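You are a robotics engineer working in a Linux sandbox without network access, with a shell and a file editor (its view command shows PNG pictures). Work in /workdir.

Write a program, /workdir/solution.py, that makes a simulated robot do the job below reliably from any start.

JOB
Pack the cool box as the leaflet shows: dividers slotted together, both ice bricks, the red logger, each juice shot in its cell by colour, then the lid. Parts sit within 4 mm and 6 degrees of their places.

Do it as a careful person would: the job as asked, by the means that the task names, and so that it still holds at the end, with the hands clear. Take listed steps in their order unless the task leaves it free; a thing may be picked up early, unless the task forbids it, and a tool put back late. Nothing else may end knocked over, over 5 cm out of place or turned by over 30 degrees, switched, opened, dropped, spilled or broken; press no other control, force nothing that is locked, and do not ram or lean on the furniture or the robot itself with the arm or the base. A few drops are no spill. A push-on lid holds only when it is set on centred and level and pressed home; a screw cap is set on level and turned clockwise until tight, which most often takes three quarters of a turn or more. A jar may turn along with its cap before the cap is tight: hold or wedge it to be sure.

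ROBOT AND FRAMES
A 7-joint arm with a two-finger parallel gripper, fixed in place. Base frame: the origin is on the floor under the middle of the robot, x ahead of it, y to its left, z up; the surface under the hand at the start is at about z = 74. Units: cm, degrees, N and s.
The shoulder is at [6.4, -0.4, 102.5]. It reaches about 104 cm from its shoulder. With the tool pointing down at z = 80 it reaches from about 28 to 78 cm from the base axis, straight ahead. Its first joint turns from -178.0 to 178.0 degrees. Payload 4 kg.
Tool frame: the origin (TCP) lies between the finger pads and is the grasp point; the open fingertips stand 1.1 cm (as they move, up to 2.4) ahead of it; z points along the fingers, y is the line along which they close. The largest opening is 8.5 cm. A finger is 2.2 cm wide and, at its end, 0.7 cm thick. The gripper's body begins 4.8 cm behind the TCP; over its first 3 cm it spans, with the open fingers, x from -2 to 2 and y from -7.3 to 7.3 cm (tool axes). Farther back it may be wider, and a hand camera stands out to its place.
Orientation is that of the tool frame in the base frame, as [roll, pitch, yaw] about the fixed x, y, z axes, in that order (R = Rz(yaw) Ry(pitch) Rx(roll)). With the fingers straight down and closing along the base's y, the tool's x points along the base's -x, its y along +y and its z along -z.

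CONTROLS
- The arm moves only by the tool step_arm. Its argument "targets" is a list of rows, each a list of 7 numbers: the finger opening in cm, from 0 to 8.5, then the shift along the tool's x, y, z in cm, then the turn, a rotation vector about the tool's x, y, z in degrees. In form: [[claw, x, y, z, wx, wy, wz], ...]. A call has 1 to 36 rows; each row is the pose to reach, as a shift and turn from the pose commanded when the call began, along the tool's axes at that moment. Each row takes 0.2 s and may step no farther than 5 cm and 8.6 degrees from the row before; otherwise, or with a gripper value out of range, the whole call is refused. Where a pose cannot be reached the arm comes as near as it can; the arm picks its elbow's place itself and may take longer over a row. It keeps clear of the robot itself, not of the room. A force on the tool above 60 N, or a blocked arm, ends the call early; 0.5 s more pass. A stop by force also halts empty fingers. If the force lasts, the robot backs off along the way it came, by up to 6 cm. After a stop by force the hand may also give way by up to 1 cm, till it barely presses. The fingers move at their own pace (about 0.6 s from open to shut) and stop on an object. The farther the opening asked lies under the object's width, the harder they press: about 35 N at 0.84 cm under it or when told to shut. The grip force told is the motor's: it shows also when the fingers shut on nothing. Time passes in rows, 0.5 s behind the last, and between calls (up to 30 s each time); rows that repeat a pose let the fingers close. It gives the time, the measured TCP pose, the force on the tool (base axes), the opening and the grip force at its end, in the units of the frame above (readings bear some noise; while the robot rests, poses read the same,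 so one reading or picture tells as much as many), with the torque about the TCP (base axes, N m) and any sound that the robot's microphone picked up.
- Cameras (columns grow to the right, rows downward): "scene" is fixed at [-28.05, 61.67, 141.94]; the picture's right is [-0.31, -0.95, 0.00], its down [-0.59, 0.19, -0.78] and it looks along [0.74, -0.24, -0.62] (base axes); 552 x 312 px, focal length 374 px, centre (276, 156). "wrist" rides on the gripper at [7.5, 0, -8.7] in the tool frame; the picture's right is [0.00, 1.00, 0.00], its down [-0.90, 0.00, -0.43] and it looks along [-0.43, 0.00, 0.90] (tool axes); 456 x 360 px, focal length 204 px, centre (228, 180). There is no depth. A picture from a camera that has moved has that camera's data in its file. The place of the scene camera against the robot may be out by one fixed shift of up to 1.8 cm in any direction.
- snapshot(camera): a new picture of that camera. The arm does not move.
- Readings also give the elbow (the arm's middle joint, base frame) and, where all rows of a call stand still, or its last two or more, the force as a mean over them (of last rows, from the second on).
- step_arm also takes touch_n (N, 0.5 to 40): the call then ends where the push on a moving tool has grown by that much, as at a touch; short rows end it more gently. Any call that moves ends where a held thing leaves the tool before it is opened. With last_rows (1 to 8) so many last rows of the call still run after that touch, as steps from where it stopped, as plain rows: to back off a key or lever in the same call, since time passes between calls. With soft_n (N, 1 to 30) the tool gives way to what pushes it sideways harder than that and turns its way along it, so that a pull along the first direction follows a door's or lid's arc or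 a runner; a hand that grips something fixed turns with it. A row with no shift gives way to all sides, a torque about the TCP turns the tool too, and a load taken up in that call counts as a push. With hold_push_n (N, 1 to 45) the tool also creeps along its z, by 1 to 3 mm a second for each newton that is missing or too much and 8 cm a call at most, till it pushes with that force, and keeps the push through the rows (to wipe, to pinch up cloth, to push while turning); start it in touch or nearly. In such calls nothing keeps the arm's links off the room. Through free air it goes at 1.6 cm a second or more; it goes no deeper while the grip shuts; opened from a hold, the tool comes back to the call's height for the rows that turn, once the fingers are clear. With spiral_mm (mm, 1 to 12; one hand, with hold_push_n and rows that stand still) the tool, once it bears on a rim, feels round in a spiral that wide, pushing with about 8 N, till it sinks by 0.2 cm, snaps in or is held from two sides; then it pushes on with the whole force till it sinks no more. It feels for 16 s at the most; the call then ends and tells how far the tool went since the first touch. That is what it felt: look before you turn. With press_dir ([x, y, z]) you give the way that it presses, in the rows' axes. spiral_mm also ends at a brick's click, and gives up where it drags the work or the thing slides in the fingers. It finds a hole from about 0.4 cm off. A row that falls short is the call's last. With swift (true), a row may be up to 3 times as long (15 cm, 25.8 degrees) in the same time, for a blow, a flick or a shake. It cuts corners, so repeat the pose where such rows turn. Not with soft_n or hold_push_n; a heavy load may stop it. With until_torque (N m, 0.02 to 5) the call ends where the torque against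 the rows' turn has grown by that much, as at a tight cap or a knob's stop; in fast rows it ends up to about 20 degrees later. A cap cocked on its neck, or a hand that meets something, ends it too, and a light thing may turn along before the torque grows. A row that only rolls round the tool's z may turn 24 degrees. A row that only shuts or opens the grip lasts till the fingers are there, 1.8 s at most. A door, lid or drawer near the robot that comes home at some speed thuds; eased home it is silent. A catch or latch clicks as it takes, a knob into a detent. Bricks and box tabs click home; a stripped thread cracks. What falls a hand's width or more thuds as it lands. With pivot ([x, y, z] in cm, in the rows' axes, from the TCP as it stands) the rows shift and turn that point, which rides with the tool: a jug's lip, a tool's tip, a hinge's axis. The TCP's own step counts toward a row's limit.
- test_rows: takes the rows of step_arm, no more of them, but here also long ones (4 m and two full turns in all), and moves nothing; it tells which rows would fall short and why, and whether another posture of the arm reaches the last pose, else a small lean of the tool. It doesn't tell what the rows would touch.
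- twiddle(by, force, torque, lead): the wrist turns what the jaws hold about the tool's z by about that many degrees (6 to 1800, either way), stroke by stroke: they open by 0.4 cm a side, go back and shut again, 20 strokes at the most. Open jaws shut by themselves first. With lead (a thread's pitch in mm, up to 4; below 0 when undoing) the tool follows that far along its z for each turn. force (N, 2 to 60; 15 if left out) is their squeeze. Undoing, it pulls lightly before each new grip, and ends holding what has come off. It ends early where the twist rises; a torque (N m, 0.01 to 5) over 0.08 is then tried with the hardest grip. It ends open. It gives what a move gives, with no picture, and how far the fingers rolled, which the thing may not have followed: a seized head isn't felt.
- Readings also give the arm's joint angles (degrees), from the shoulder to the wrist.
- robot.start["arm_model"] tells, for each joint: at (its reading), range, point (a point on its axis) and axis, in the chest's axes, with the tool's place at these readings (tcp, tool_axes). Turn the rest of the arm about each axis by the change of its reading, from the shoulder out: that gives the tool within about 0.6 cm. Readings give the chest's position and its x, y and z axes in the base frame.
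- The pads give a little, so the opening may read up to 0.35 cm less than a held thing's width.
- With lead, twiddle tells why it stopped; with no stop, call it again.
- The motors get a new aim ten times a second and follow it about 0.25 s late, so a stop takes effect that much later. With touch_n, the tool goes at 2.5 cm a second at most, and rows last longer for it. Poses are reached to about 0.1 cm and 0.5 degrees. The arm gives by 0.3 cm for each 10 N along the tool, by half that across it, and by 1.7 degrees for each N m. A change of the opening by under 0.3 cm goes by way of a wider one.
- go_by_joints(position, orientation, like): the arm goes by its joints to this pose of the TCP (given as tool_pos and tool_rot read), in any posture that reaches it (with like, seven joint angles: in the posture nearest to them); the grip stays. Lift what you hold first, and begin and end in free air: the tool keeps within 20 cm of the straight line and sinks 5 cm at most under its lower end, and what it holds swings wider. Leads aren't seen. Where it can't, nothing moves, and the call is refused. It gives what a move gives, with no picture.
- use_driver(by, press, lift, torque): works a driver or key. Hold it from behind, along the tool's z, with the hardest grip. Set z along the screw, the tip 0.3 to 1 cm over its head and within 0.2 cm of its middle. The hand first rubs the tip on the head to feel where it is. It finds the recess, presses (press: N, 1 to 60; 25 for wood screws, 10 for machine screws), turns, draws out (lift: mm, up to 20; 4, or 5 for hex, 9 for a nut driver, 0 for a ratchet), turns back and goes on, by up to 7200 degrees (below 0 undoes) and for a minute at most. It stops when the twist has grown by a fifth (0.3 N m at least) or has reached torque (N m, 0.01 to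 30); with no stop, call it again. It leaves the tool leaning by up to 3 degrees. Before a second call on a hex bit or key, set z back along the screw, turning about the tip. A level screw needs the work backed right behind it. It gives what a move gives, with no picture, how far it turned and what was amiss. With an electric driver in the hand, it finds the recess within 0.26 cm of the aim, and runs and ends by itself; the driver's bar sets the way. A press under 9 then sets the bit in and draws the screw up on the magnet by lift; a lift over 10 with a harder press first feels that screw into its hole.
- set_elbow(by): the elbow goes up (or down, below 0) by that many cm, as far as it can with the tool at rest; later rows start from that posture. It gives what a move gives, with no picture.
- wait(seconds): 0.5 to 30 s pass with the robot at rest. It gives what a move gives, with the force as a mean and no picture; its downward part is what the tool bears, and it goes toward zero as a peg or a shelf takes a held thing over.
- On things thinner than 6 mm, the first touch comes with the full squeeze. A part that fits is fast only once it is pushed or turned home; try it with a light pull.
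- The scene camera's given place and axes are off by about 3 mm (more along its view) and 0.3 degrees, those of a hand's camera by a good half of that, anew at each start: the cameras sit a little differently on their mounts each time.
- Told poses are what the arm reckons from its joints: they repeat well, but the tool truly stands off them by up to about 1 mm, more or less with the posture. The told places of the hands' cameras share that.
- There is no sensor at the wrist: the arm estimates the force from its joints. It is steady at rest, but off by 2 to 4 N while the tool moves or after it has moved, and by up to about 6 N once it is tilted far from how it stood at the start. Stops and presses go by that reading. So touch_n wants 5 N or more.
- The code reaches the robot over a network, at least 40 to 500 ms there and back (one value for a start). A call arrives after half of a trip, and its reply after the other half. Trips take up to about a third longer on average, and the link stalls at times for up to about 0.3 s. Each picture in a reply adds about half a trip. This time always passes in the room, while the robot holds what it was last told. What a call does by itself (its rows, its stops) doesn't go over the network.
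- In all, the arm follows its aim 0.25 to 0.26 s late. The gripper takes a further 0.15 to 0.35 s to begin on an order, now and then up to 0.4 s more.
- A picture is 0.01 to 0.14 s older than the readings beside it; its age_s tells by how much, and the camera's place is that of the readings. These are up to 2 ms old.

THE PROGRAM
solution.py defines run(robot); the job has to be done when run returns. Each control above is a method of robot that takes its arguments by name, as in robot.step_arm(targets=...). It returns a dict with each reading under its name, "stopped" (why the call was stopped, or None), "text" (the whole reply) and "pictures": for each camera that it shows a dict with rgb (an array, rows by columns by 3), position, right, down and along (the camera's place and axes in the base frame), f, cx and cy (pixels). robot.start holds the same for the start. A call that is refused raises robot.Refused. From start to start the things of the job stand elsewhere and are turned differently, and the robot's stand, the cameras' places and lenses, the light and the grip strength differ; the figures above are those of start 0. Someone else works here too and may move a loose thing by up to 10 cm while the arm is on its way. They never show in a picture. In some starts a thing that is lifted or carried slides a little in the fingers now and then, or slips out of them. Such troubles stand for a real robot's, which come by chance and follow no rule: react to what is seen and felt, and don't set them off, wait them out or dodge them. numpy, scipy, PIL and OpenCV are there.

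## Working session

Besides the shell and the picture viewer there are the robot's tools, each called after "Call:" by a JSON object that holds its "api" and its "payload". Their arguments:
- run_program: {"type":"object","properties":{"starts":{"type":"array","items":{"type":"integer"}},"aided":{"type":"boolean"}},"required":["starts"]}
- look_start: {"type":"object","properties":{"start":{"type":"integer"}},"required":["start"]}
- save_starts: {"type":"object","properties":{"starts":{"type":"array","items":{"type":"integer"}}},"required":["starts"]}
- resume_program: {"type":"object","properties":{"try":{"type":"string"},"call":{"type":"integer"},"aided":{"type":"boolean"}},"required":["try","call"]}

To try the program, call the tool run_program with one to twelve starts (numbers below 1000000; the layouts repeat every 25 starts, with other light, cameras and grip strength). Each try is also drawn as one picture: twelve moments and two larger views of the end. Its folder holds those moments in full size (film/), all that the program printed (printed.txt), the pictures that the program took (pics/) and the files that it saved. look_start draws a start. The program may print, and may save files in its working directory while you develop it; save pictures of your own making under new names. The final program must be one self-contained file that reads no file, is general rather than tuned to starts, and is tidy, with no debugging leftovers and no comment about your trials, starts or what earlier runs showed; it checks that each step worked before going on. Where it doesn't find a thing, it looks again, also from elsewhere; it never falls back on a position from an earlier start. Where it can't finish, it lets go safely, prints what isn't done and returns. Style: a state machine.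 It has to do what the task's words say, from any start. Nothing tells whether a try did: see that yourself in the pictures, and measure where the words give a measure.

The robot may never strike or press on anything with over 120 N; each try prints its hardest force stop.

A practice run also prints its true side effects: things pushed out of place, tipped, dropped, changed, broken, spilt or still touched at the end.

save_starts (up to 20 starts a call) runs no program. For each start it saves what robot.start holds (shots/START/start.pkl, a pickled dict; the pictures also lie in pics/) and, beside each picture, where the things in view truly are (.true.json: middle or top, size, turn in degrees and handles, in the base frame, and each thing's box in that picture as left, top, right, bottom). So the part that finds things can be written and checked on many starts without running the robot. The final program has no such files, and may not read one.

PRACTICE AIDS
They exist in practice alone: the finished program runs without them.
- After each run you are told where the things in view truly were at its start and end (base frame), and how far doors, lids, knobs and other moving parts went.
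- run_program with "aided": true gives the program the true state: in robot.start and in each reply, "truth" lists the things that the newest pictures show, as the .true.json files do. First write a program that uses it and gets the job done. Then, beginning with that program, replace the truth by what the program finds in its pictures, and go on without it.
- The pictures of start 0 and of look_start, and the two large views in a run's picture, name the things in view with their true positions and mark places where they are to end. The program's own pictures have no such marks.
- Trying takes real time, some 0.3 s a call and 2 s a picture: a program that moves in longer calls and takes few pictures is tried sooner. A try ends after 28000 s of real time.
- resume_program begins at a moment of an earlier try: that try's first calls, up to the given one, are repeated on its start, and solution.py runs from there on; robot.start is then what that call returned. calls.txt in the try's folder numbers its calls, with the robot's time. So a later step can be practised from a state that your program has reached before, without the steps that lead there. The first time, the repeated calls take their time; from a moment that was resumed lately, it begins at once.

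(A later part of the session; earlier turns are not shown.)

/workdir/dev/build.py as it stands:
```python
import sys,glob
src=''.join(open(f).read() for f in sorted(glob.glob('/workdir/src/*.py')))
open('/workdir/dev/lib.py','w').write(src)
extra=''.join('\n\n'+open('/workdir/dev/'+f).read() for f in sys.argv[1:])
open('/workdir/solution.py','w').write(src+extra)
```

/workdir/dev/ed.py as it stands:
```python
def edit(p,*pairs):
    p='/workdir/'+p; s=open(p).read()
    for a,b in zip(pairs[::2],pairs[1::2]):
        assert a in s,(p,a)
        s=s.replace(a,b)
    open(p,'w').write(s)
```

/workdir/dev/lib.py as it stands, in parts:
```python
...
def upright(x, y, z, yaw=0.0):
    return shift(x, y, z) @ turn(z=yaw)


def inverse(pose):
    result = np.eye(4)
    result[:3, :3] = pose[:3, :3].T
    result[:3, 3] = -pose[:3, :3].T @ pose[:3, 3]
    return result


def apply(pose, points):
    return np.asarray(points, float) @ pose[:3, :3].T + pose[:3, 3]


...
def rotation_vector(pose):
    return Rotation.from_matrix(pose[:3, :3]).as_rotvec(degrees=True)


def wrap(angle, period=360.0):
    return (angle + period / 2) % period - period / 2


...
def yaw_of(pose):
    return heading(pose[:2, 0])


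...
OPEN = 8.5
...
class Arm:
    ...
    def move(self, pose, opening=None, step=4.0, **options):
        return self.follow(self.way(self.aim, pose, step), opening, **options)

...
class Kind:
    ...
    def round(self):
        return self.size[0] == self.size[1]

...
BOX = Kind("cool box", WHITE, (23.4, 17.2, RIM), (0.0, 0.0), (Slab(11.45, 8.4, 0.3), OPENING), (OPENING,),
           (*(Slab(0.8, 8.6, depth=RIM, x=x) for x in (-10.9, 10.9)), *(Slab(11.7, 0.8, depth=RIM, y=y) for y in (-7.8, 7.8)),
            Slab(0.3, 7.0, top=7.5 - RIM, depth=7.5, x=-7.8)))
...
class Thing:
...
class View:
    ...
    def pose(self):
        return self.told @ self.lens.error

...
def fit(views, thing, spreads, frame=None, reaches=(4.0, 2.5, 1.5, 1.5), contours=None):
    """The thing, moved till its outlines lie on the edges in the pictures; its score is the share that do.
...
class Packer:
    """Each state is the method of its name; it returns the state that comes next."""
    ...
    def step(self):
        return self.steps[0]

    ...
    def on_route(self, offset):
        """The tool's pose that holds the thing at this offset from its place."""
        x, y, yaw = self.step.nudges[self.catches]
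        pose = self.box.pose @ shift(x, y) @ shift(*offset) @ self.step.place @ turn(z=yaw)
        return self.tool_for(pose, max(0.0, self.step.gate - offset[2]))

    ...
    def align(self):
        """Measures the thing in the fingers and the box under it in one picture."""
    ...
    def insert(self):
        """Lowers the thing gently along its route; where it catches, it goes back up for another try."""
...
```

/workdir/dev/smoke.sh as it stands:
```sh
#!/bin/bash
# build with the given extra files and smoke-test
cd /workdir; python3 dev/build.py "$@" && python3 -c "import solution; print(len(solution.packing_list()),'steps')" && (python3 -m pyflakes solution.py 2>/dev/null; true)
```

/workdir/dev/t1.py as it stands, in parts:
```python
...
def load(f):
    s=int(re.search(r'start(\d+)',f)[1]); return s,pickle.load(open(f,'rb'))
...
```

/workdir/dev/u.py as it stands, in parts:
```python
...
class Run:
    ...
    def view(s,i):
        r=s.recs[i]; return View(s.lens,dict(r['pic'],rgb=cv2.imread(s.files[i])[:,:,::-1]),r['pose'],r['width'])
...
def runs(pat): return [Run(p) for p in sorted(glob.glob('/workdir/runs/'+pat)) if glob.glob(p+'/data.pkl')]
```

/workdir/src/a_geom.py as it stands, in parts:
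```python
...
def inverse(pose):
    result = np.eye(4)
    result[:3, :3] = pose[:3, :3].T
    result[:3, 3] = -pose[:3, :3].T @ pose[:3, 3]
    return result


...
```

View /workdir/view/a.png

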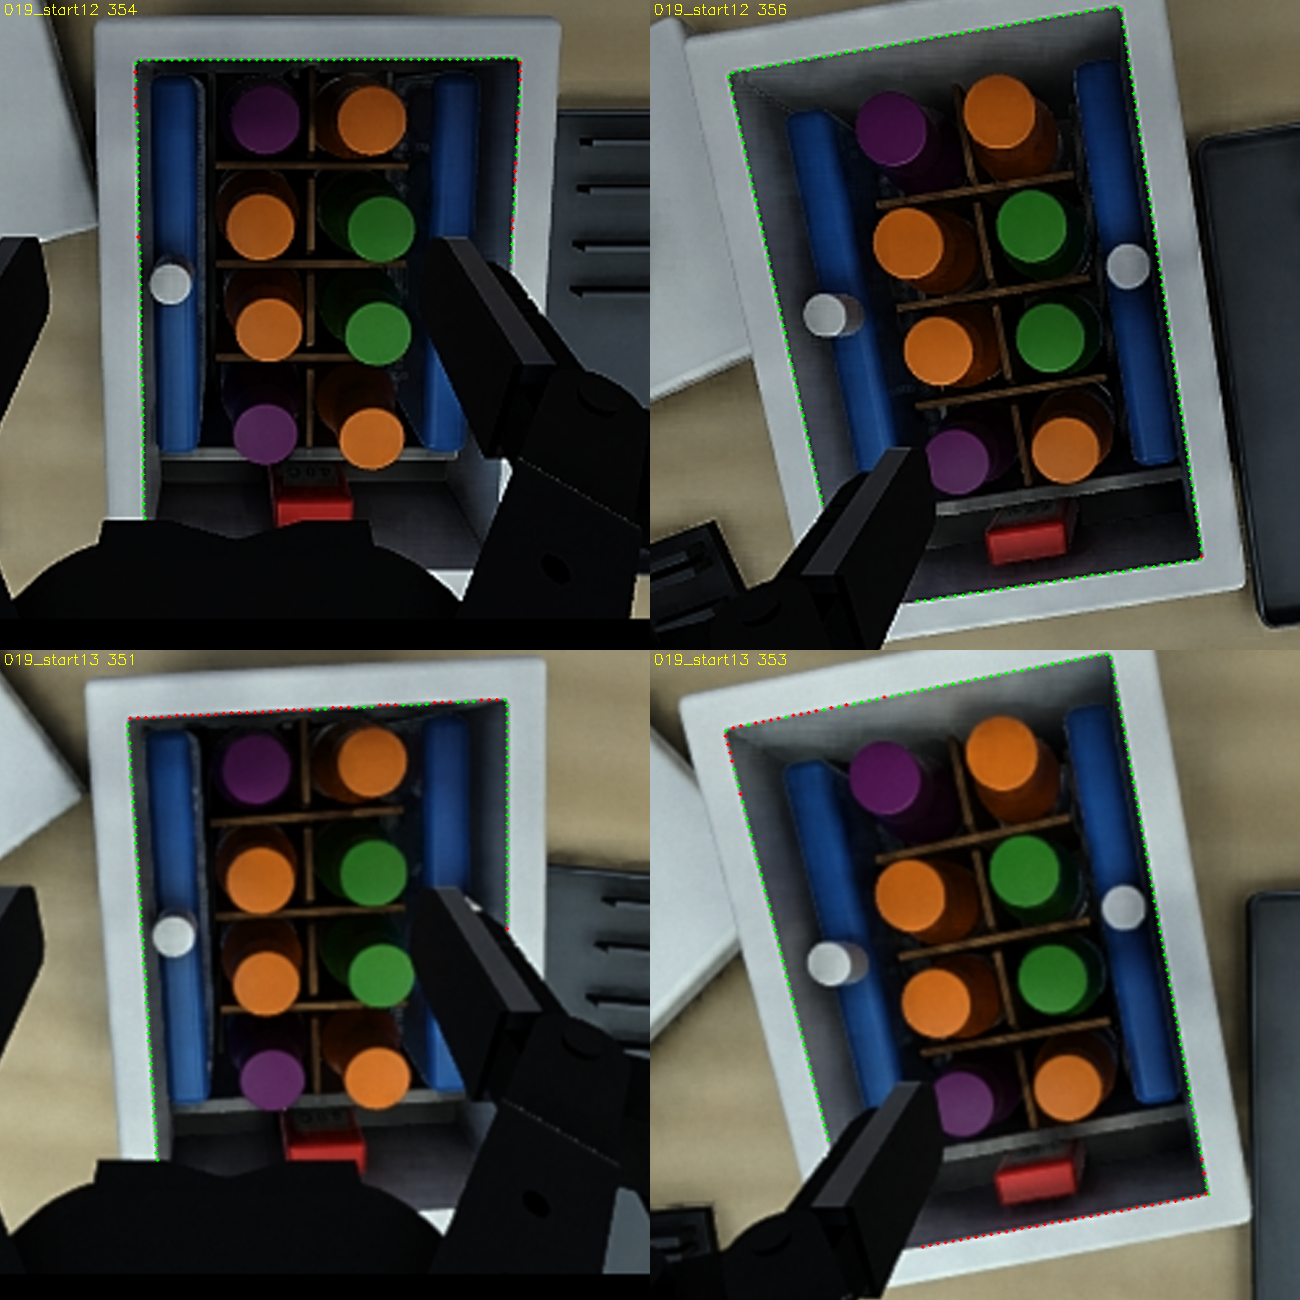

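```bash
cd /workdir/dev; cat > u9.py <<'E'
from u import *
for name,calls in (('019_start12',(354,356)),('019_start13',(351,353)),('019_start12',(345,))):
    R=runs(name)[0]
    idx=[i for i,r in enumerate(R.recs) if r['call'] in calls]; V=[R.view(i) for i in idx]; r=R.recs[idx[0]]
    B=[u for u in r['truth'] if 'cool box' in u['name']][0]
    P=upright(*B['centre'][:2],85.4,yaw_of(r['box'])+wrap(B['yaw']-yaw_of(r['box']),180))
    print(name,'prior',apply(inverse(P),r['box'][:3,3]), r['box'][2], np.linalg.det(r['box'][:3,:3]), r['box'][:3,:3]@r['box'][:3,:3].T)
    for reaches in ((7,),(7,4),(7,4,2.5),(7,4,2.5,1.5,1.5)):
        t=fit(V,Thing(BOX,r['box']),[.4,.4,0,0,0,1.5],reaches=reaches); print(reaches,apply(inverse(P),t.place),t.score)
E
python3 u9.py
```

```text
019_start12 prior [ 0.22  0.19 -0.  ] [ 0.   0.   1.  85.4] 0.961071595552686 [[ 0.96  0.   -0.  ]
 [ 0.    0.96  0.  ]
 [-0.    0.    1.  ]]
(7,) [ 0.54  0.41 -0.  ] 0.5769230769230769
(7, 4) [ 0.55  0.47 -0.  ] 0.6560693641618497
(7, 4, 2.5) [ 0.55  0.47 -0.  ] 0.659942363112392
(7, 4, 2.5, 1.5, 1.5) [ 0.55  0.47 -0.  ] 0.6743515850144092
019_start13 prior [ 0.22  0.03 -0.  ] [-0.  -0.   1.  85.4] 0.9866994691397248 [[ 0.99 -0.01  0.  ]
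 [-0.01  0.98 -0.  ]
 [ 0.   -0.    1.  ]]
(7,) [ 0.41  0.01 -0.  ] 0.875
(7, 4) [ 0.44  0.01 -0.  ] 0.9048991354466859
(7, 4, 2.5) [ 0.44  0.01 -0.  ] 0.9077809798270894
(7, 4, 2.5, 1.5, 1.5) [ 0.43  0.01 -0.  ] 0.9135446685878963
019_start12 prior [ 0.03  0.06 -0.  ] [ 0.   0.   1.  85.4] 0.9868517462834611 [[ 0.99  0.   -0.  ]
 [ 0.    0.99  0.  ]
 [-0.    0.    1.  ]]
(7,) [ 0.19  0.14 -0.  ] 0.5673076923076923
(7, 4) [ 0.21  0.17 -0.  ] 0.6666666666666666
(7, 4, 2.5) [ 0.22  0.18 -0.  ] 0.6761904761904762
(7, 4, 2.5, 1.5, 1.5) [ 0.22  0.19 -0.  ] 0.6826923076923077
```

```bash
cd /workdir; cat dev/ed.py; python3 - <<'E'
import sys; sys.path.insert(0,'dev')
from ed import edit
edit('src/a_geom.py','''    result = np.eye(4)
    result[:3, :3] = pose[:3, :3].T
    result[:3, 3] = -pose[:3, :3].T @ pose[:3, 3]
    return result
''','''    return np.linalg.inv(pose)
''')
E
grep -h "final 0 " runs/01[79]*/log.txt; grep -h -B3 -A3 "left the tool" runs/019_start0/log.txt runs/017_start14/log.txt | cut -c1-160
python3 - <<'E'
import pickle,numpy as np,glob
np.set_printoptions(precision=2,suppress=True,linewidth=200)
for s in range(0,65,3):
    d=pickle.load(open(f'/workdir/shots/{s}/start.pkl','rb')); p=d['pictures']['scene']; print(s,np.array(p['position']),np.array(p['along']),round(p['f']),p['rgb'].shape)
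E
```

```text
def edit(p,*pairs):
    p='/workdir/'+p; s=open(p).read()
    for a,b in zip(pairs[::2],pairs[1::2]):
        assert a in s,(p,a)
        s=s.replace(a,b)
    open(p,'w').write(s)
    final 0 [-0.    0.01 -0.  ] 0 0
    final 0 [-0.03 -0.   -0.  ] 0 0
    final 0 [ 0.06 -0.   -0.  ] 0 0
    final 0 [-0.1   0.01 -0.  ] 0 0
    final 0 [ 0.04  0.05 -0.  ] 0 0
    final 0 [-0.02  0.01 -0.  ] 0 0
    final 0 [-0.03  0.07 -0.  ] 0 0
PICK 9 orange juice shot call 223 t 437.9
    width 2.72 tilt 10 roll 18 lean 0.1
CARRY 9 orange juice shot call 227 t 445.6
    call 228 stopped in row 8: the held thing left the tool; the commanded pose is now the measured one [1.1 0.  2.2] 0.0 
RETRY 9 orange juice shot call 228 t 447.8
SURVEY 9 orange juice shot call 228 t 447.8
      search cool box 0.82[47.31 41.36]
--
PICK 8 orange juice shot call 200 t 400.4
    width 2.72 tilt 10 roll 14 lean 0.1
CARRY 8 orange juice shot call 204 t 408.4
    call 205 stopped in row 10: the held thing left the tool; the commanded pose is now the measured on [-3.1  2.2 -0.3] 0.0 
    extra 205 {'stopped in row 10': 'the held thing left the tool; the commanded pose is now the measured one'}
RETRY 8 orange juice shot call 205 t 411.2
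SURVEY 8 orange juice shot call 205 t 411.2
      search cool box 0.75[58.4  50.26]
--
PICK 8 orange juice shot call 224 t 446.1
    width 2.72 tilt 10 roll 19 lean 0.1
CARRY 8 orange juice shot call 228 t 453.4
    call 229 stopped in row 8: the held thing left the tool; the commanded pose is now the measured one [-2.6 -0.6 -0.6] 0.0 
    extra 229 {'stopped in row 8': 'the held thing left the tool; the commanded pose is now the measured one'}
RETRY 8 orange juice shot call 229 t 455.7
SURVEY 8 orange juice shot call 229 t 455.7
      search cool box 0.74[58.4  50.26]
0 [-28.05  61.67 141.94] [ 0.74 -0.24 -0.62] 374 (312, 552, 3)
3 [-22.01  84.65 151.94] [ 0.66 -0.33 -0.68] 342 (312, 552, 3)
6 [ 80.79 -38.5  147.14] [-0.33  0.69 -0.65] 336 (312, 552, 3)
9 [ 60.75 -28.15 164.21] [-0.18  0.59 -0.79] 393 (312, 552, 3)
12 [-28.91  31.11 159.1 ] [ 0.65  0.03 -0.76] 366 (312, 552, 3)
15 [ 59.11 -40.91 156.94] [-0.18  0.65 -0.74] 337 (312, 552, 3)
18 [ 49.41 -34.79 154.87] [-0.12  0.66 -0.74] 366 (312, 552, 3)
21 [ 29.37 -70.18 156.26] [ 0.2   0.66 -0.73] 385 (312, 552, 3)
24 [ 77.84 -15.91 163.5 ] [-0.33  0.51 -0.79] 316 (312, 552, 3)
27 [ 95.75 -14.36 145.71] [-0.51  0.61 -0.62] 378 (312, 552, 3)
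30 [ 62.03 -21.64 167.28] [-0.16  0.5  -0.85] 331 (312, 552, 3)
33 [ 65.83 -27.46 176.43] [-0.19  0.46 -0.87] 314 (312, 552, 3)
36 [-44.49  52.09 180.31] [ 0.67 -0.17 -0.72] 429 (312, 552, 3)
39 [ -2.49  48.63 172.5 ] [ 0.47 -0.12 -0.88] 287 (312, 552, 3)
42 [ 86.49 -15.74 168.83] [-0.36  0.48 -0.8 ] 362 (312, 552, 3)
45 [ -8.    50.72 170.24] [ 0.53 -0.18 -0.83] 318 (312, 552, 3)
48 [-50.74  46.29 190.82] [ 0.62 -0.07 -0.78] 429 (312, 552, 3)
51 [-38.1   67.49 141.78] [ 0.76 -0.22 -0.61] 392 (312, 552, 3)
54 [ 73.52 -40.68 193.1 ] [-0.23  0.57 -0.79] 429 (312, 552, 3)
57 [-27.05  56.67 149.99] [ 0.69 -0.18 -0.7 ] 364 (312, 552, 3)
60 [105.93 -18.51 140.82] [-0.55  0.61 -0.57] 391 (312, 552, 3)
63 [ 68.5  -15.08 174.37] [-0.19  0.43 -0.88] 265 (312, 552, 3)
```

```bash
cd /workdir; cat > dev/res.py <<'E'
# ---- dev: restore a Packer from an earlier try (recs only)
import pickle
np.set_printoptions(precision=2,suppress=True,linewidth=200)
def restore(robot,run_dir,snap_call):
    d=pickle.load(open(f'/workdir/runs/{run_dir}/data.pkl','rb')); r=[r for r in d['recs'] if r['call']==snap_call][0]
    class R:
        start={**d['start'],**robot.start}; Refused=robot.Refused
        def __getattr__(s,n): return getattr(robot,n)
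    p=Packer(R()); p.steps=p.steps[r['step']:]
    def rigid(P): P=P.copy(); P[:3,:3]=Rotation.from_matrix(P[:3,:3]).as_matrix(); return P
    p.box=Thing(BOX,rigid(r['box']),1); p.grasp=rigid(r['grasp']); p.holding=r['holding']; p.lens.error=r['error']; p.lens.white=r['white']
    p.arm.aim=rigid(r['aim']); p.arm.opening=0.0 if r['holding'] else OPEN; p.thing=Thing(p.step.kind,rigid(r['thing']))
    return p
def truth(p,name):
    return [u for u in p.robot.snapshot(camera='wrist')['truth'] if name in u['name']]
E
cat > dev/x4.py <<'E'
def run(robot):
    p=restore(robot,'019_start1',50); arm=p.arm
    def show(txt):
        T=p.robot.snapshot(camera='wrist')['truth']; B=[u for u in T if 'cool box' in u['name']][0]; C=[u for u in T if 'long' in u['name']][0]
        Bp=upright(*B['centre'][:2],85.4,yaw_of(p.box.pose)); e=arm.pose@inverse(p.grasp)
        print(txt,'true',apply(inverse(Bp),C['centre'])-[1.3,0,-6.7],C['tilt'],'est',apply(inverse(p.box.pose)@e,[0,0,-3.1])-[1.3,0,-6.7],rotation_vector(inverse(p.box.pose)@e),'box',apply(inverse(p.box.pose),B['centre'])[:2],arm.force,np.array(arm.reply['ft_torque']))
    p.align()
    for off in [(-.6,0,10.8),(-.6,0,8),(.15,0,7),(.125,0,6.2),(.12,0,5.8),(.11,0,5.4),(.1,0,4.8),(.1,0,4.2),(.1,0,3.9),(.1,0,3.6),(.1,0,3.3),(.1,0,4.8),(.15,0,7),(-.6,0,8),(.15,0,7),(.125,0,6.2),(.12,0,5.8),(.11,0,5.4),(.1,0,4.8)]:
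        arm.move(p.on_route(off),step=.5); show(off)
E
dev/smoke.sh res.py x4.py
```

```text
16 steps
```

Call:
{"api": "resume_program", "payload": {"try": "019_start1", "call": 49, "aided": true}}

```text
start 1: the program ran to its end; ended at 157 s after 39 calls; force stops 0; side effects: divider long is still touched; picture: runs/020_start1/film.png
truly, at the start (base frame, cm): white cool box middle [38.8, 47.9, 79.7], turned -128.0 degrees; white foam lid middle [31.3, 80.3, 76.1], turned 36.0 degrees; long card divider middle [17.8, 67.1, 77.9], turned -39.0 degrees; short card divider middle [11.2, 68.0, 77.9], turned -39.0 degrees; short card divider middle [20.0, 60.7, 77.9], turned -39.0 degrees; short card divider middle [8.9, 65.2, 77.9], turned -39.0 degrees; red temperature logger middle [16.4, 58.6, 78.9], turned 75.0 degrees; blue ice brick middle [63.6, 35.1, 78.8], turned -45.0 degrees; blue ice brick middle [67.9, 39.3, 78.8], turned -45.0 degrees; orange juice shot middle [56.4, 31.8, 78.6], turned -45.0 degrees; green juice shot middle [45.8, 30.4, 78.6], turned 32.0 degrees; green juice shot middle [60.4, 27.9, 78.6], turned 29.0 degrees; orange juice shot middle [59.3, 18.8, 78.6], turned 66.0 degrees; purple juice shot middle [46.8, 20.8, 78.2], turned 83.0 degrees; orange juice shot middle [55.3, 22.8, 78.6], turned 140.0 degrees; orange juice shot middle [52.5, 35.8, 78.6], turned 177.0 degrees
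truly, at the end (base frame, cm): white cool box middle [38.8, 48.0, 79.7], turned -128.0 degrees; white foam lid middle [31.3, 80.3, 76.1], turned 36.0 degrees; long card divider middle [38.1, 47.5, 83.5], turned -127.0 degrees; short card divider middle [11.1, 68.0, 77.9], turned -39.0 degrees; short card divider middle [20.0, 60.7, 77.9], turned -39.0 degrees; short card divider middle [8.9, 65.2, 77.9], turned -39.0 degrees; red temperature logger middle [16.4, 58.6, 78.9], turned 75.0 degrees; blue ice brick middle [63.6, 35.1, 78.8], turned -45.0 degrees; blue ice brick middle [67.9, 39.3, 78.8], turned -45.0 degrees; orange juice shot middle [56.4, 31.8, 78.6], turned -45.0 degrees; green juice shot middle [45.8, 30.4, 78.6], turned 32.0 degrees; green juice shot middle [60.4, 27.9, 78.6], turned 29.0 degrees; orange juice shot middle [59.3, 18.8, 78.6], turned 66.0 degrees; purple juice shot middle [46.8, 20.8, 78.2], turned 83.0 degrees; orange juice shot middle [55.3, 22.8, 78.6], turned 140.0 degrees; orange juice shot middle [52.5, 35.8, 78.6], turned 177.0 degrees
[-0.92 -0.34  8.  ] 1 est [-1.01 -0.31  7.89] [-0.35  0.23  0.74] box [0.04 0.03] [-0.6 -0.8 -0.1] [ 0.14 -0.15  0.24]
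(0.15, 0, 7) true [-0.28 -0.35  7.  ] 1 est [-0.33 -0.32  6.9 ] [-0.35  0.23  0.74] box [0.04 0.03] [-0.7  0.3 -0.7] [-0.07 -0.15  0.11]
(0.125, 0, 6.2) true [-0.28 -0.35  6.2 ] 1 est [-0.26 -0.32  6.14] [-0.35  0.23  0.74] box [0.04 0.03] [-0.3  0.9  0.7] [-0.25 -0.24  0.1 ]
(0.12, 0, 5.8) true [-0.28 -0.35  5.9 ] 1 est [-0.35 -0.31  5.77] [-0.35  0.43  0.74] box [0.04 0.03] [-0.6 -0.8  2.1] [ 0.07 -0.09  0.11]
(0.11, 0, 5.4) true [-0.28 -0.35  5.7 ] 2 est [-0.34 -0.35  5.57] [-0.06  0.63  0.78] box [0.04 0.03] [-1.7 -1.9  4.4] [ 0.23 -0.25  0.12]
(0.1, 0, 4.8) true [-0.2  -0.29  5.1 ] 6 est [-0.33 -0.33  4.97] [-0.06  0.53  0.78] box [-0.18 -0.01] [-1.5 -0.6  3.7] [ 0.   -0.22  0.04]
(0.1, 0, 4.2) true [-0.28 -0.35  4.7 ] 9 est [-0.43 -0.35  4.58] [-0.06  0.83  0.78] box [-0.18 -0.01] [-1.4 -2.2  9. ] [ 0.33 -0.39  0.27]
(0.1, 0, 3.9) true [-0.35 -0.41  4.5 ] 10 est [-0.44 -0.32  4.4 ] [-0.06  0.93  0.78] box [-0.24  0.07] [ 0.  -1.2  8.1] [ 0.31 -0.23  0.26]
(0.1, 0, 3.6) true [-0.28 -0.35  4.2 ] 12 est [-0.48 -0.35  4.1 ] [-0.06  0.93  0.78] box [-0.32  0.01] [-1.1 -1.9  9.4] [ 0.19 -0.31  0.17]
(0.1, 0, 3.3) true [-0.28 -0.35  4.  ] 14 est [-0.46 -0.32  3.85] [-0.06  0.93  0.78] box [-0.32  0.01] [-0.8 -1.9  9.5] [ 0.3  -0.24  0.23]
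(0.1, 0, 4.8) true [-0.48 -0.25  4.8 ] 14 est [-0.32 -0.31  4.67] [-0.05  0.03  0.78] box [-0.04 -0.03] [-0.7  0.2  0.2] [ 0.   -0.13 -0.06]
(0.15, 0, 7) true [-0.48 -0.25  7.1 ] 14 est [-0.3  -0.31  6.94] [-0.05  0.13  0.78] box [-0.04 -0.03] [ 0.5 -0.5  0.3] [ 0.04 -0.08  0.05]
(-0.6, 0, 8) true [-1.26 -0.22  8.1 ] 14 est [-1.03 -0.24  7.86] [-0.05  0.13  0.78] box [-0.04 -0.03] [-1.2 -1.   0.6] [-0.05 -0.2   0.05]
(0.15, 0, 7) true [-0.48 -0.25  7.1 ] 14 est [-0.27 -0.3   6.88] [-0.05  0.13  0.78] box [-0.04 -0.03] [-0.9 -0.9  0.7] [ 0.1  -0.04  0.12]
(0.125, 0, 6.2) true [-0.48 -0.25  6.3 ] 14 est [-0.31 -0.29  6.12] [0.04 0.13 0.77] box [-0.04 -0.03] [-0.7 -0.4  0. ] [ 0.07 -0.13  0.12]
(0.12, 0, 5.8) true [-0.48 -0.25  5.8 ] 14 est [-0.34 -0.3   5.65] [-0.05  0.13  0.78] box [-0.04 -0.03] [ 0.8 -1.2 -0.5] [ 0.06 -0.06  0.17]
(0.11, 0, 5.4) true [-0.56 -0.31  5.5 ] 14 est [-0.39 -0.31  5.3 ] [-0.05  0.13  0.78] box [-0.04 -0.03] [ 1.  -1.2 -0.5] [0.25 0.1  0.15]
(0.1, 0, 4.8) true [-0.48 -0.25  4.8 ] 14 est [-0.34 -0.32  4.65] [-0.05  0.13  0.78] box [-0.04 -0.03] [ 0.  -1.2  0.6] [ 0.16 -0.09  0.11]
```

```bash
cd /workdir/runs; cat 0*/calls.txt | head -5; grep -rhoE "stopped in row [0-9]+: [^\[]{10,260}" 0*/printed.txt 0*/calls.txt 0*/log.txt 2>/dev/null | sed 's/row [0-9]*//' | cut -c1-250 | sort | uniq -c | sort -rn | head -12; python3 - <<'E'
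import sys; sys.path.insert(0,'/workdir/dev')
from u import *
for R in runs('019*'):
    out=[]
    for r in R.recs:
        d=inverse(r['aim'])@r['pose']; out.append((np.linalg.norm(d[:3,3]),np.linalg.norm(rotation_vector(d)),r['step']))
    out=np.array(out); print(R.name,' '.join(f"{np.median(out[out[:,2]==k,0]):.2f}/{np.median(out[out[:,2]==k,1]):.1f}" for k in range(16) if (out[:,2]==k).any()))
E
```

```text
1 1.8 s step_arm
2 2.0 s snapshot
3 3.4 s step_arm
4 3.6 s snapshot
5 5.6 s step_arm
     50 stopped in : the force on the tool changed by as much as was asked; the commanded pose now lies on the row's line, as far along as the tool got 
     40 stopped in : the force on the tool changed by as much as was asked; the commanded pos 
     38 stopped in : the force on the tool changed by as much as was asked; the commanded po 
      2 stopped in : the held thing left the tool; the commanded pose is now the measured one 
      2 stopped in : the held thing left the tool; the commanded pose is now the measured on Traceback (most recent call last):
  File "<stdin>", line 2, in <module>
  File "/workdir/dev/u.py", line 2, in <module>
    from t2 import zoom,hull,grid
  File "/workdir/dev/t2.py", line 1, in <module>
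    from t1 import *
  File "/workdir/dev/t1.py", line 4, in <module>
    _,E,_,_=pickle.load(open('cal.pkl','rb'))
                        ~~~~^^^^^^^^^^^^^^^^
FileNotFoundError: [Errno 2] No such file or directory: 'cal.pkl'
```

```bash
cd /workdir/dev; python3 - <<'E'
from u import *
for R in runs('019*'):
    out=[]
    for r in R.recs:
        d=inverse(r['aim'])@r['pose']; out.append((np.linalg.norm(d[:3,3]),np.linalg.norm(rotation_vector(d)),r['step']))
    out=np.array(out); print(R.name,' '.join(f"{np.median(out[out[:,2]==k,0]):.2f}/{np.median(out[out[:,2]==k,1]):.1f}" for k in range(16) if (out[:,2]==k).any()))
E
grep -h "^    call" ../runs/019*/log.txt | sed -E 's/call [0-9]+//; s/row [0-9]+//; s/\[.*\]//; s/[0-9.]+ *$//' | sort | uniq -c | sort -rn | head; grep -h "extra" ../runs/019*/log.txt | cut -c1-250 | sed -E 's/extra [0-9]+//' | sort | uniq -c | sort -rn | head
```

```text
019_start0 0.05/0.2 0.06/0.3 0.05/0.2 0.03/0.3 0.06/0.2 0.07/0.2 0.05/0.2 0.04/0.2 0.06/0.2 0.31/0.3 0.30/0.4 0.18/0.2 0.22/0.2 0.17/0.3 0.17/0.2 0.16/0.2
019_start1 0.39/0.8
019_start12 0.04/0.2 0.05/0.2 0.06/0.2 0.07/0.3 0.07/0.2 0.07/0.2 0.07/0.2 0.04/0.2 0.06/0.3 0.07/0.2 0.07/0.1 0.06/0.2 0.06/0.2 0.06/0.2 0.05/0.2 0.06/0.2
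019_start13 0.04/0.2 0.06/0.3 0.07/0.2 0.05/0.3 0.05/0.3 0.05/0.3 0.05/0.3 0.06/0.4 0.08/0.3 0.10/0.1 0.11/0.1 0.12/0.2 0.10/0.2 0.12/0.2 0.10/0.2 0.10/0.3
019_start2 0.05/0.2 0.03/0.2 0.09/0.3 0.18/0.5 0.10/0.4 0.13/0.5 0.17/0.4 0.11/0.3 0.14/0.5 0.14/0.5 0.16/0.3 0.20/0.5 0.15/0.4 0.19/0.5 0.17/0.5 0.15/0.4
019_start3 0.05/0.2 0.06/0.1 0.05/0.1 0.04/0.1 0.04/0.2 0.05/0.2 0.06/0.2 0.06/0.2 0.07/0.2 0.09/0.2 0.08/0.3 0.06/0.3 0.08/0.2 0.07/0.2 0.09/0.2 0.09/0.2
019_start5 0.06/0.2 0.05/0.2 0.05/0.2 0.06/0.2 0.06/0.2 0.05/0.2 0.06/0.3 0.07/0.2 0.08/0.3 0.06/0.2 0.09/0.2 0.09/0.2 0.09/0.1 0.10/0.2 0.09/0.1 0.10/0.2
019_start6 0.06/0.2 0.06/0.2 0.04/0.1 0.05/0.1 0.05/0.3 0.05/0.2 0.07/0.2 0.04/0.2 0.07/0.2 0.11/0.2 0.07/0.2 0.08/0.2 0.07/0.2 0.01/0.2 0.04/0.2 0.06/0.2
     24      stopped in : the force on the tool changed by as much as was asked; the commanded pos  
      8      stopped in : the force on the tool changed by as much as was asked; the commanded po  
      6        
      1      stopped in : the held thing left the tool; the commanded pose is now the measured one  
      1      stopped in : the held thing left the tool; the commanded pose is now the measured on  
      1      {'out of reach, approached as far as the arm can': "row 17 (row 17: the arm would meet the robot's body; short by 4.2 cm and 8.0 degrees)"}
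```

```bash
cd /workdir/runs; sed -n '/^CHOOSE 2/,/^CHOOSE 3/p' 019_start2/log.txt | cut -c1-150; grep -h -A6 "^INSERT [123] " 019*/log.txt 017*/log.txt | grep "left" | awk '{print $2, $NF}' | tr '\n' ';'
```

```text
CHOOSE 2 short divider call 61 t 139.0
LOCATE 2 short divider call 61 t 139.0
      search short div 0.74[26.31 59.22] 0.73[15.75 64.82]
AIM 2 short divider call 63 t 143.3
      fit short div 0.86 d[-0.09 -0.05 -0.  ][ 0.   -0.   -0.93] err[-0.07 -0.   -0.  ] yaw-0.1 tilt0.0/0
      fit short div 0.96 d[-0.02 -0.01 -0.  ][ 0.    0.   -0.07] err[-0.09 -0.01 -0.  ] yaw-0.2 tilt0.0/0
PICK 2 short divider call 66 t 148.3
    width 0.29 tilt 0 roll 52 lean 0.0
CARRY 2 short divider call 70 t 157.0
ALIGN 2 short divider call 72 t 165.3
      fit short div 0.83 d[-0.02  0.04 -0.68][ 0.17  0.18 -0.01] err[ 0.03  0.06 -0.26] yaw0.2 tilt7.7/9
      fit short div 0.83 d[-0.05  0.04 -0.64][0.21 0.38 0.  ] err[-0.01  0.06 -0.23] yaw0.2 tilt7.7/9
      fit cool box 0.93 d[-0.03 -0.03 -0.  ][-0.   -0.   -0.04] err[ 0.05 -0.07 -0.  ] yaw0.1 tilt0.0/0
    slide [ 0.13  0.03 -0.42] 1.1
    held err[-0.03  0.03 -0.27] yaw0.2 tilt7.7/9 w 0.29
INSERT 2 short divider call 73 t 165.3
    call 76 stopped in row 16: the force on the tool changed by as much as was asked; the commanded po [ 0.8 -0.3 -0.6] 0.29 
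    left 3.21 [ 1.1 -0.8  0.1] lean 7.4
ALIGN 2 short divider call 77 t 175.4
      fit short div 0.89 d[-0.02 -0.02  0.11][ 0.07  0.18 -0.02] err[ 0.03  0.01 -0.26] yaw0.1 tilt7.4/9
      fit short div 0.89 d[-0.04 -0.02  0.14][ 0.12  0.37 -0.01] err[ 0.    0.01 -0.24] yaw0.1 tilt7.3/9
      fit cool box 0.99 d[ 0.06  0.01 -0.  ][-0.   -0.   -0.02] err[ 0.04  0.02 -0.  ] yaw0.1 tilt0.0/0
    slide [ 0.03 -0.04  0.12] 1.4
    held err[ 0.03  0.03 -0.26] yaw0.1 tilt7.4/9 w 0.29
INSERT 2 short divider call 78 t 175.4
    call 81 stopped in row 16: the force on the tool changed by as much as was asked; the commanded po [-1.4  1.1 -0.1] 0.29 
    left 3.18 [ 0.2 -0.4  0.2] lean 7.2
ALIGN 2 short divider call 82 t 185.3
      fit short div 0.83 d[-0.01  0.01  0.02][-0.09  0.11  0.03] err[ 0.06  0.01 -0.27] yaw0.1 tilt7.3/9
      fit short div 0.88 d[-0.02  0.01  0.04][-0.12  0.24  0.01] err[ 0.05  0.01 -0.26] yaw0.1 tilt7.3/9
      fit cool box 1.00 d[ 0.05  0.03 -0.  ][ 0.   -0.    0.01] err[ 0.01 -0.02 -0.  ] yaw0.1 tilt0.0/0
    slide [ 0.05 -0.01  0.03] 1.6
    held err[ 0.03  0.06 -0.27] yaw0.1 tilt7.3/9 w 0.29
INSERT 2 short divider call 83 t 185.3
    left 0.64 [-0.4 -1.1  6.3] lean 5.1
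RELEASE 2 short divider call 86 t 195.3
CHECK 2 short divider call 88 t 198.6
      fit cool box 0.98 d[ 0.28 -0.12 -0.  ][-0.    0.    0.09] err[ 0.01  0.02 -0.  ] yaw0.2 tilt0.0/0
      search short div 0.71[55.8  55.84]
      search short div 0.22[55.56 56.08]
      search short div 0.27[55.68 55.12]
      search short div 0.25[55.68 56.2 ]
      search short div 0.21[55.32 56.68]
      search short div 0.18[55.32 56.8 ]
      fit short div 0.94 d[ 0.17 -0.   -0.17][-0.   -0.   -0.53] err[-0.02 -0.09 -0.17] yaw0.4 tilt0.0/0
    placed err[-0.09 -0.05  0.  ] yaw0.0 tilt0.0/0
CHOOSE 3 short divider call 93 t 206.6
0.73 0.3;0.01 0.3;-0.02 0.2;-0.04 0.1;-0.04 0.2;-0.04 0.2;-0.02 0.2;1.28 6.6;-0.01 0.3;-0.00 0.1;3.21 7.4;3.18 7.2;0.64 5.1;0.06 0.2;-0.01 0.1;0.00 1.1;-0.02 0.1;-0.05 0.3;-0.02 0.1;-0.04 0.2;-0.09 0.3;0.00 0.1;-0.06 0.2;1.38 1.6;10.72 11.3;1.51 8.9;0.59 0.3;0.03 0.2;0.04 0.3;0.11 0.2;0.73 4.5;1.79 11.7;0.10 0.3;0.59 0.3;0.01 0.2;0.08 0.2;
```

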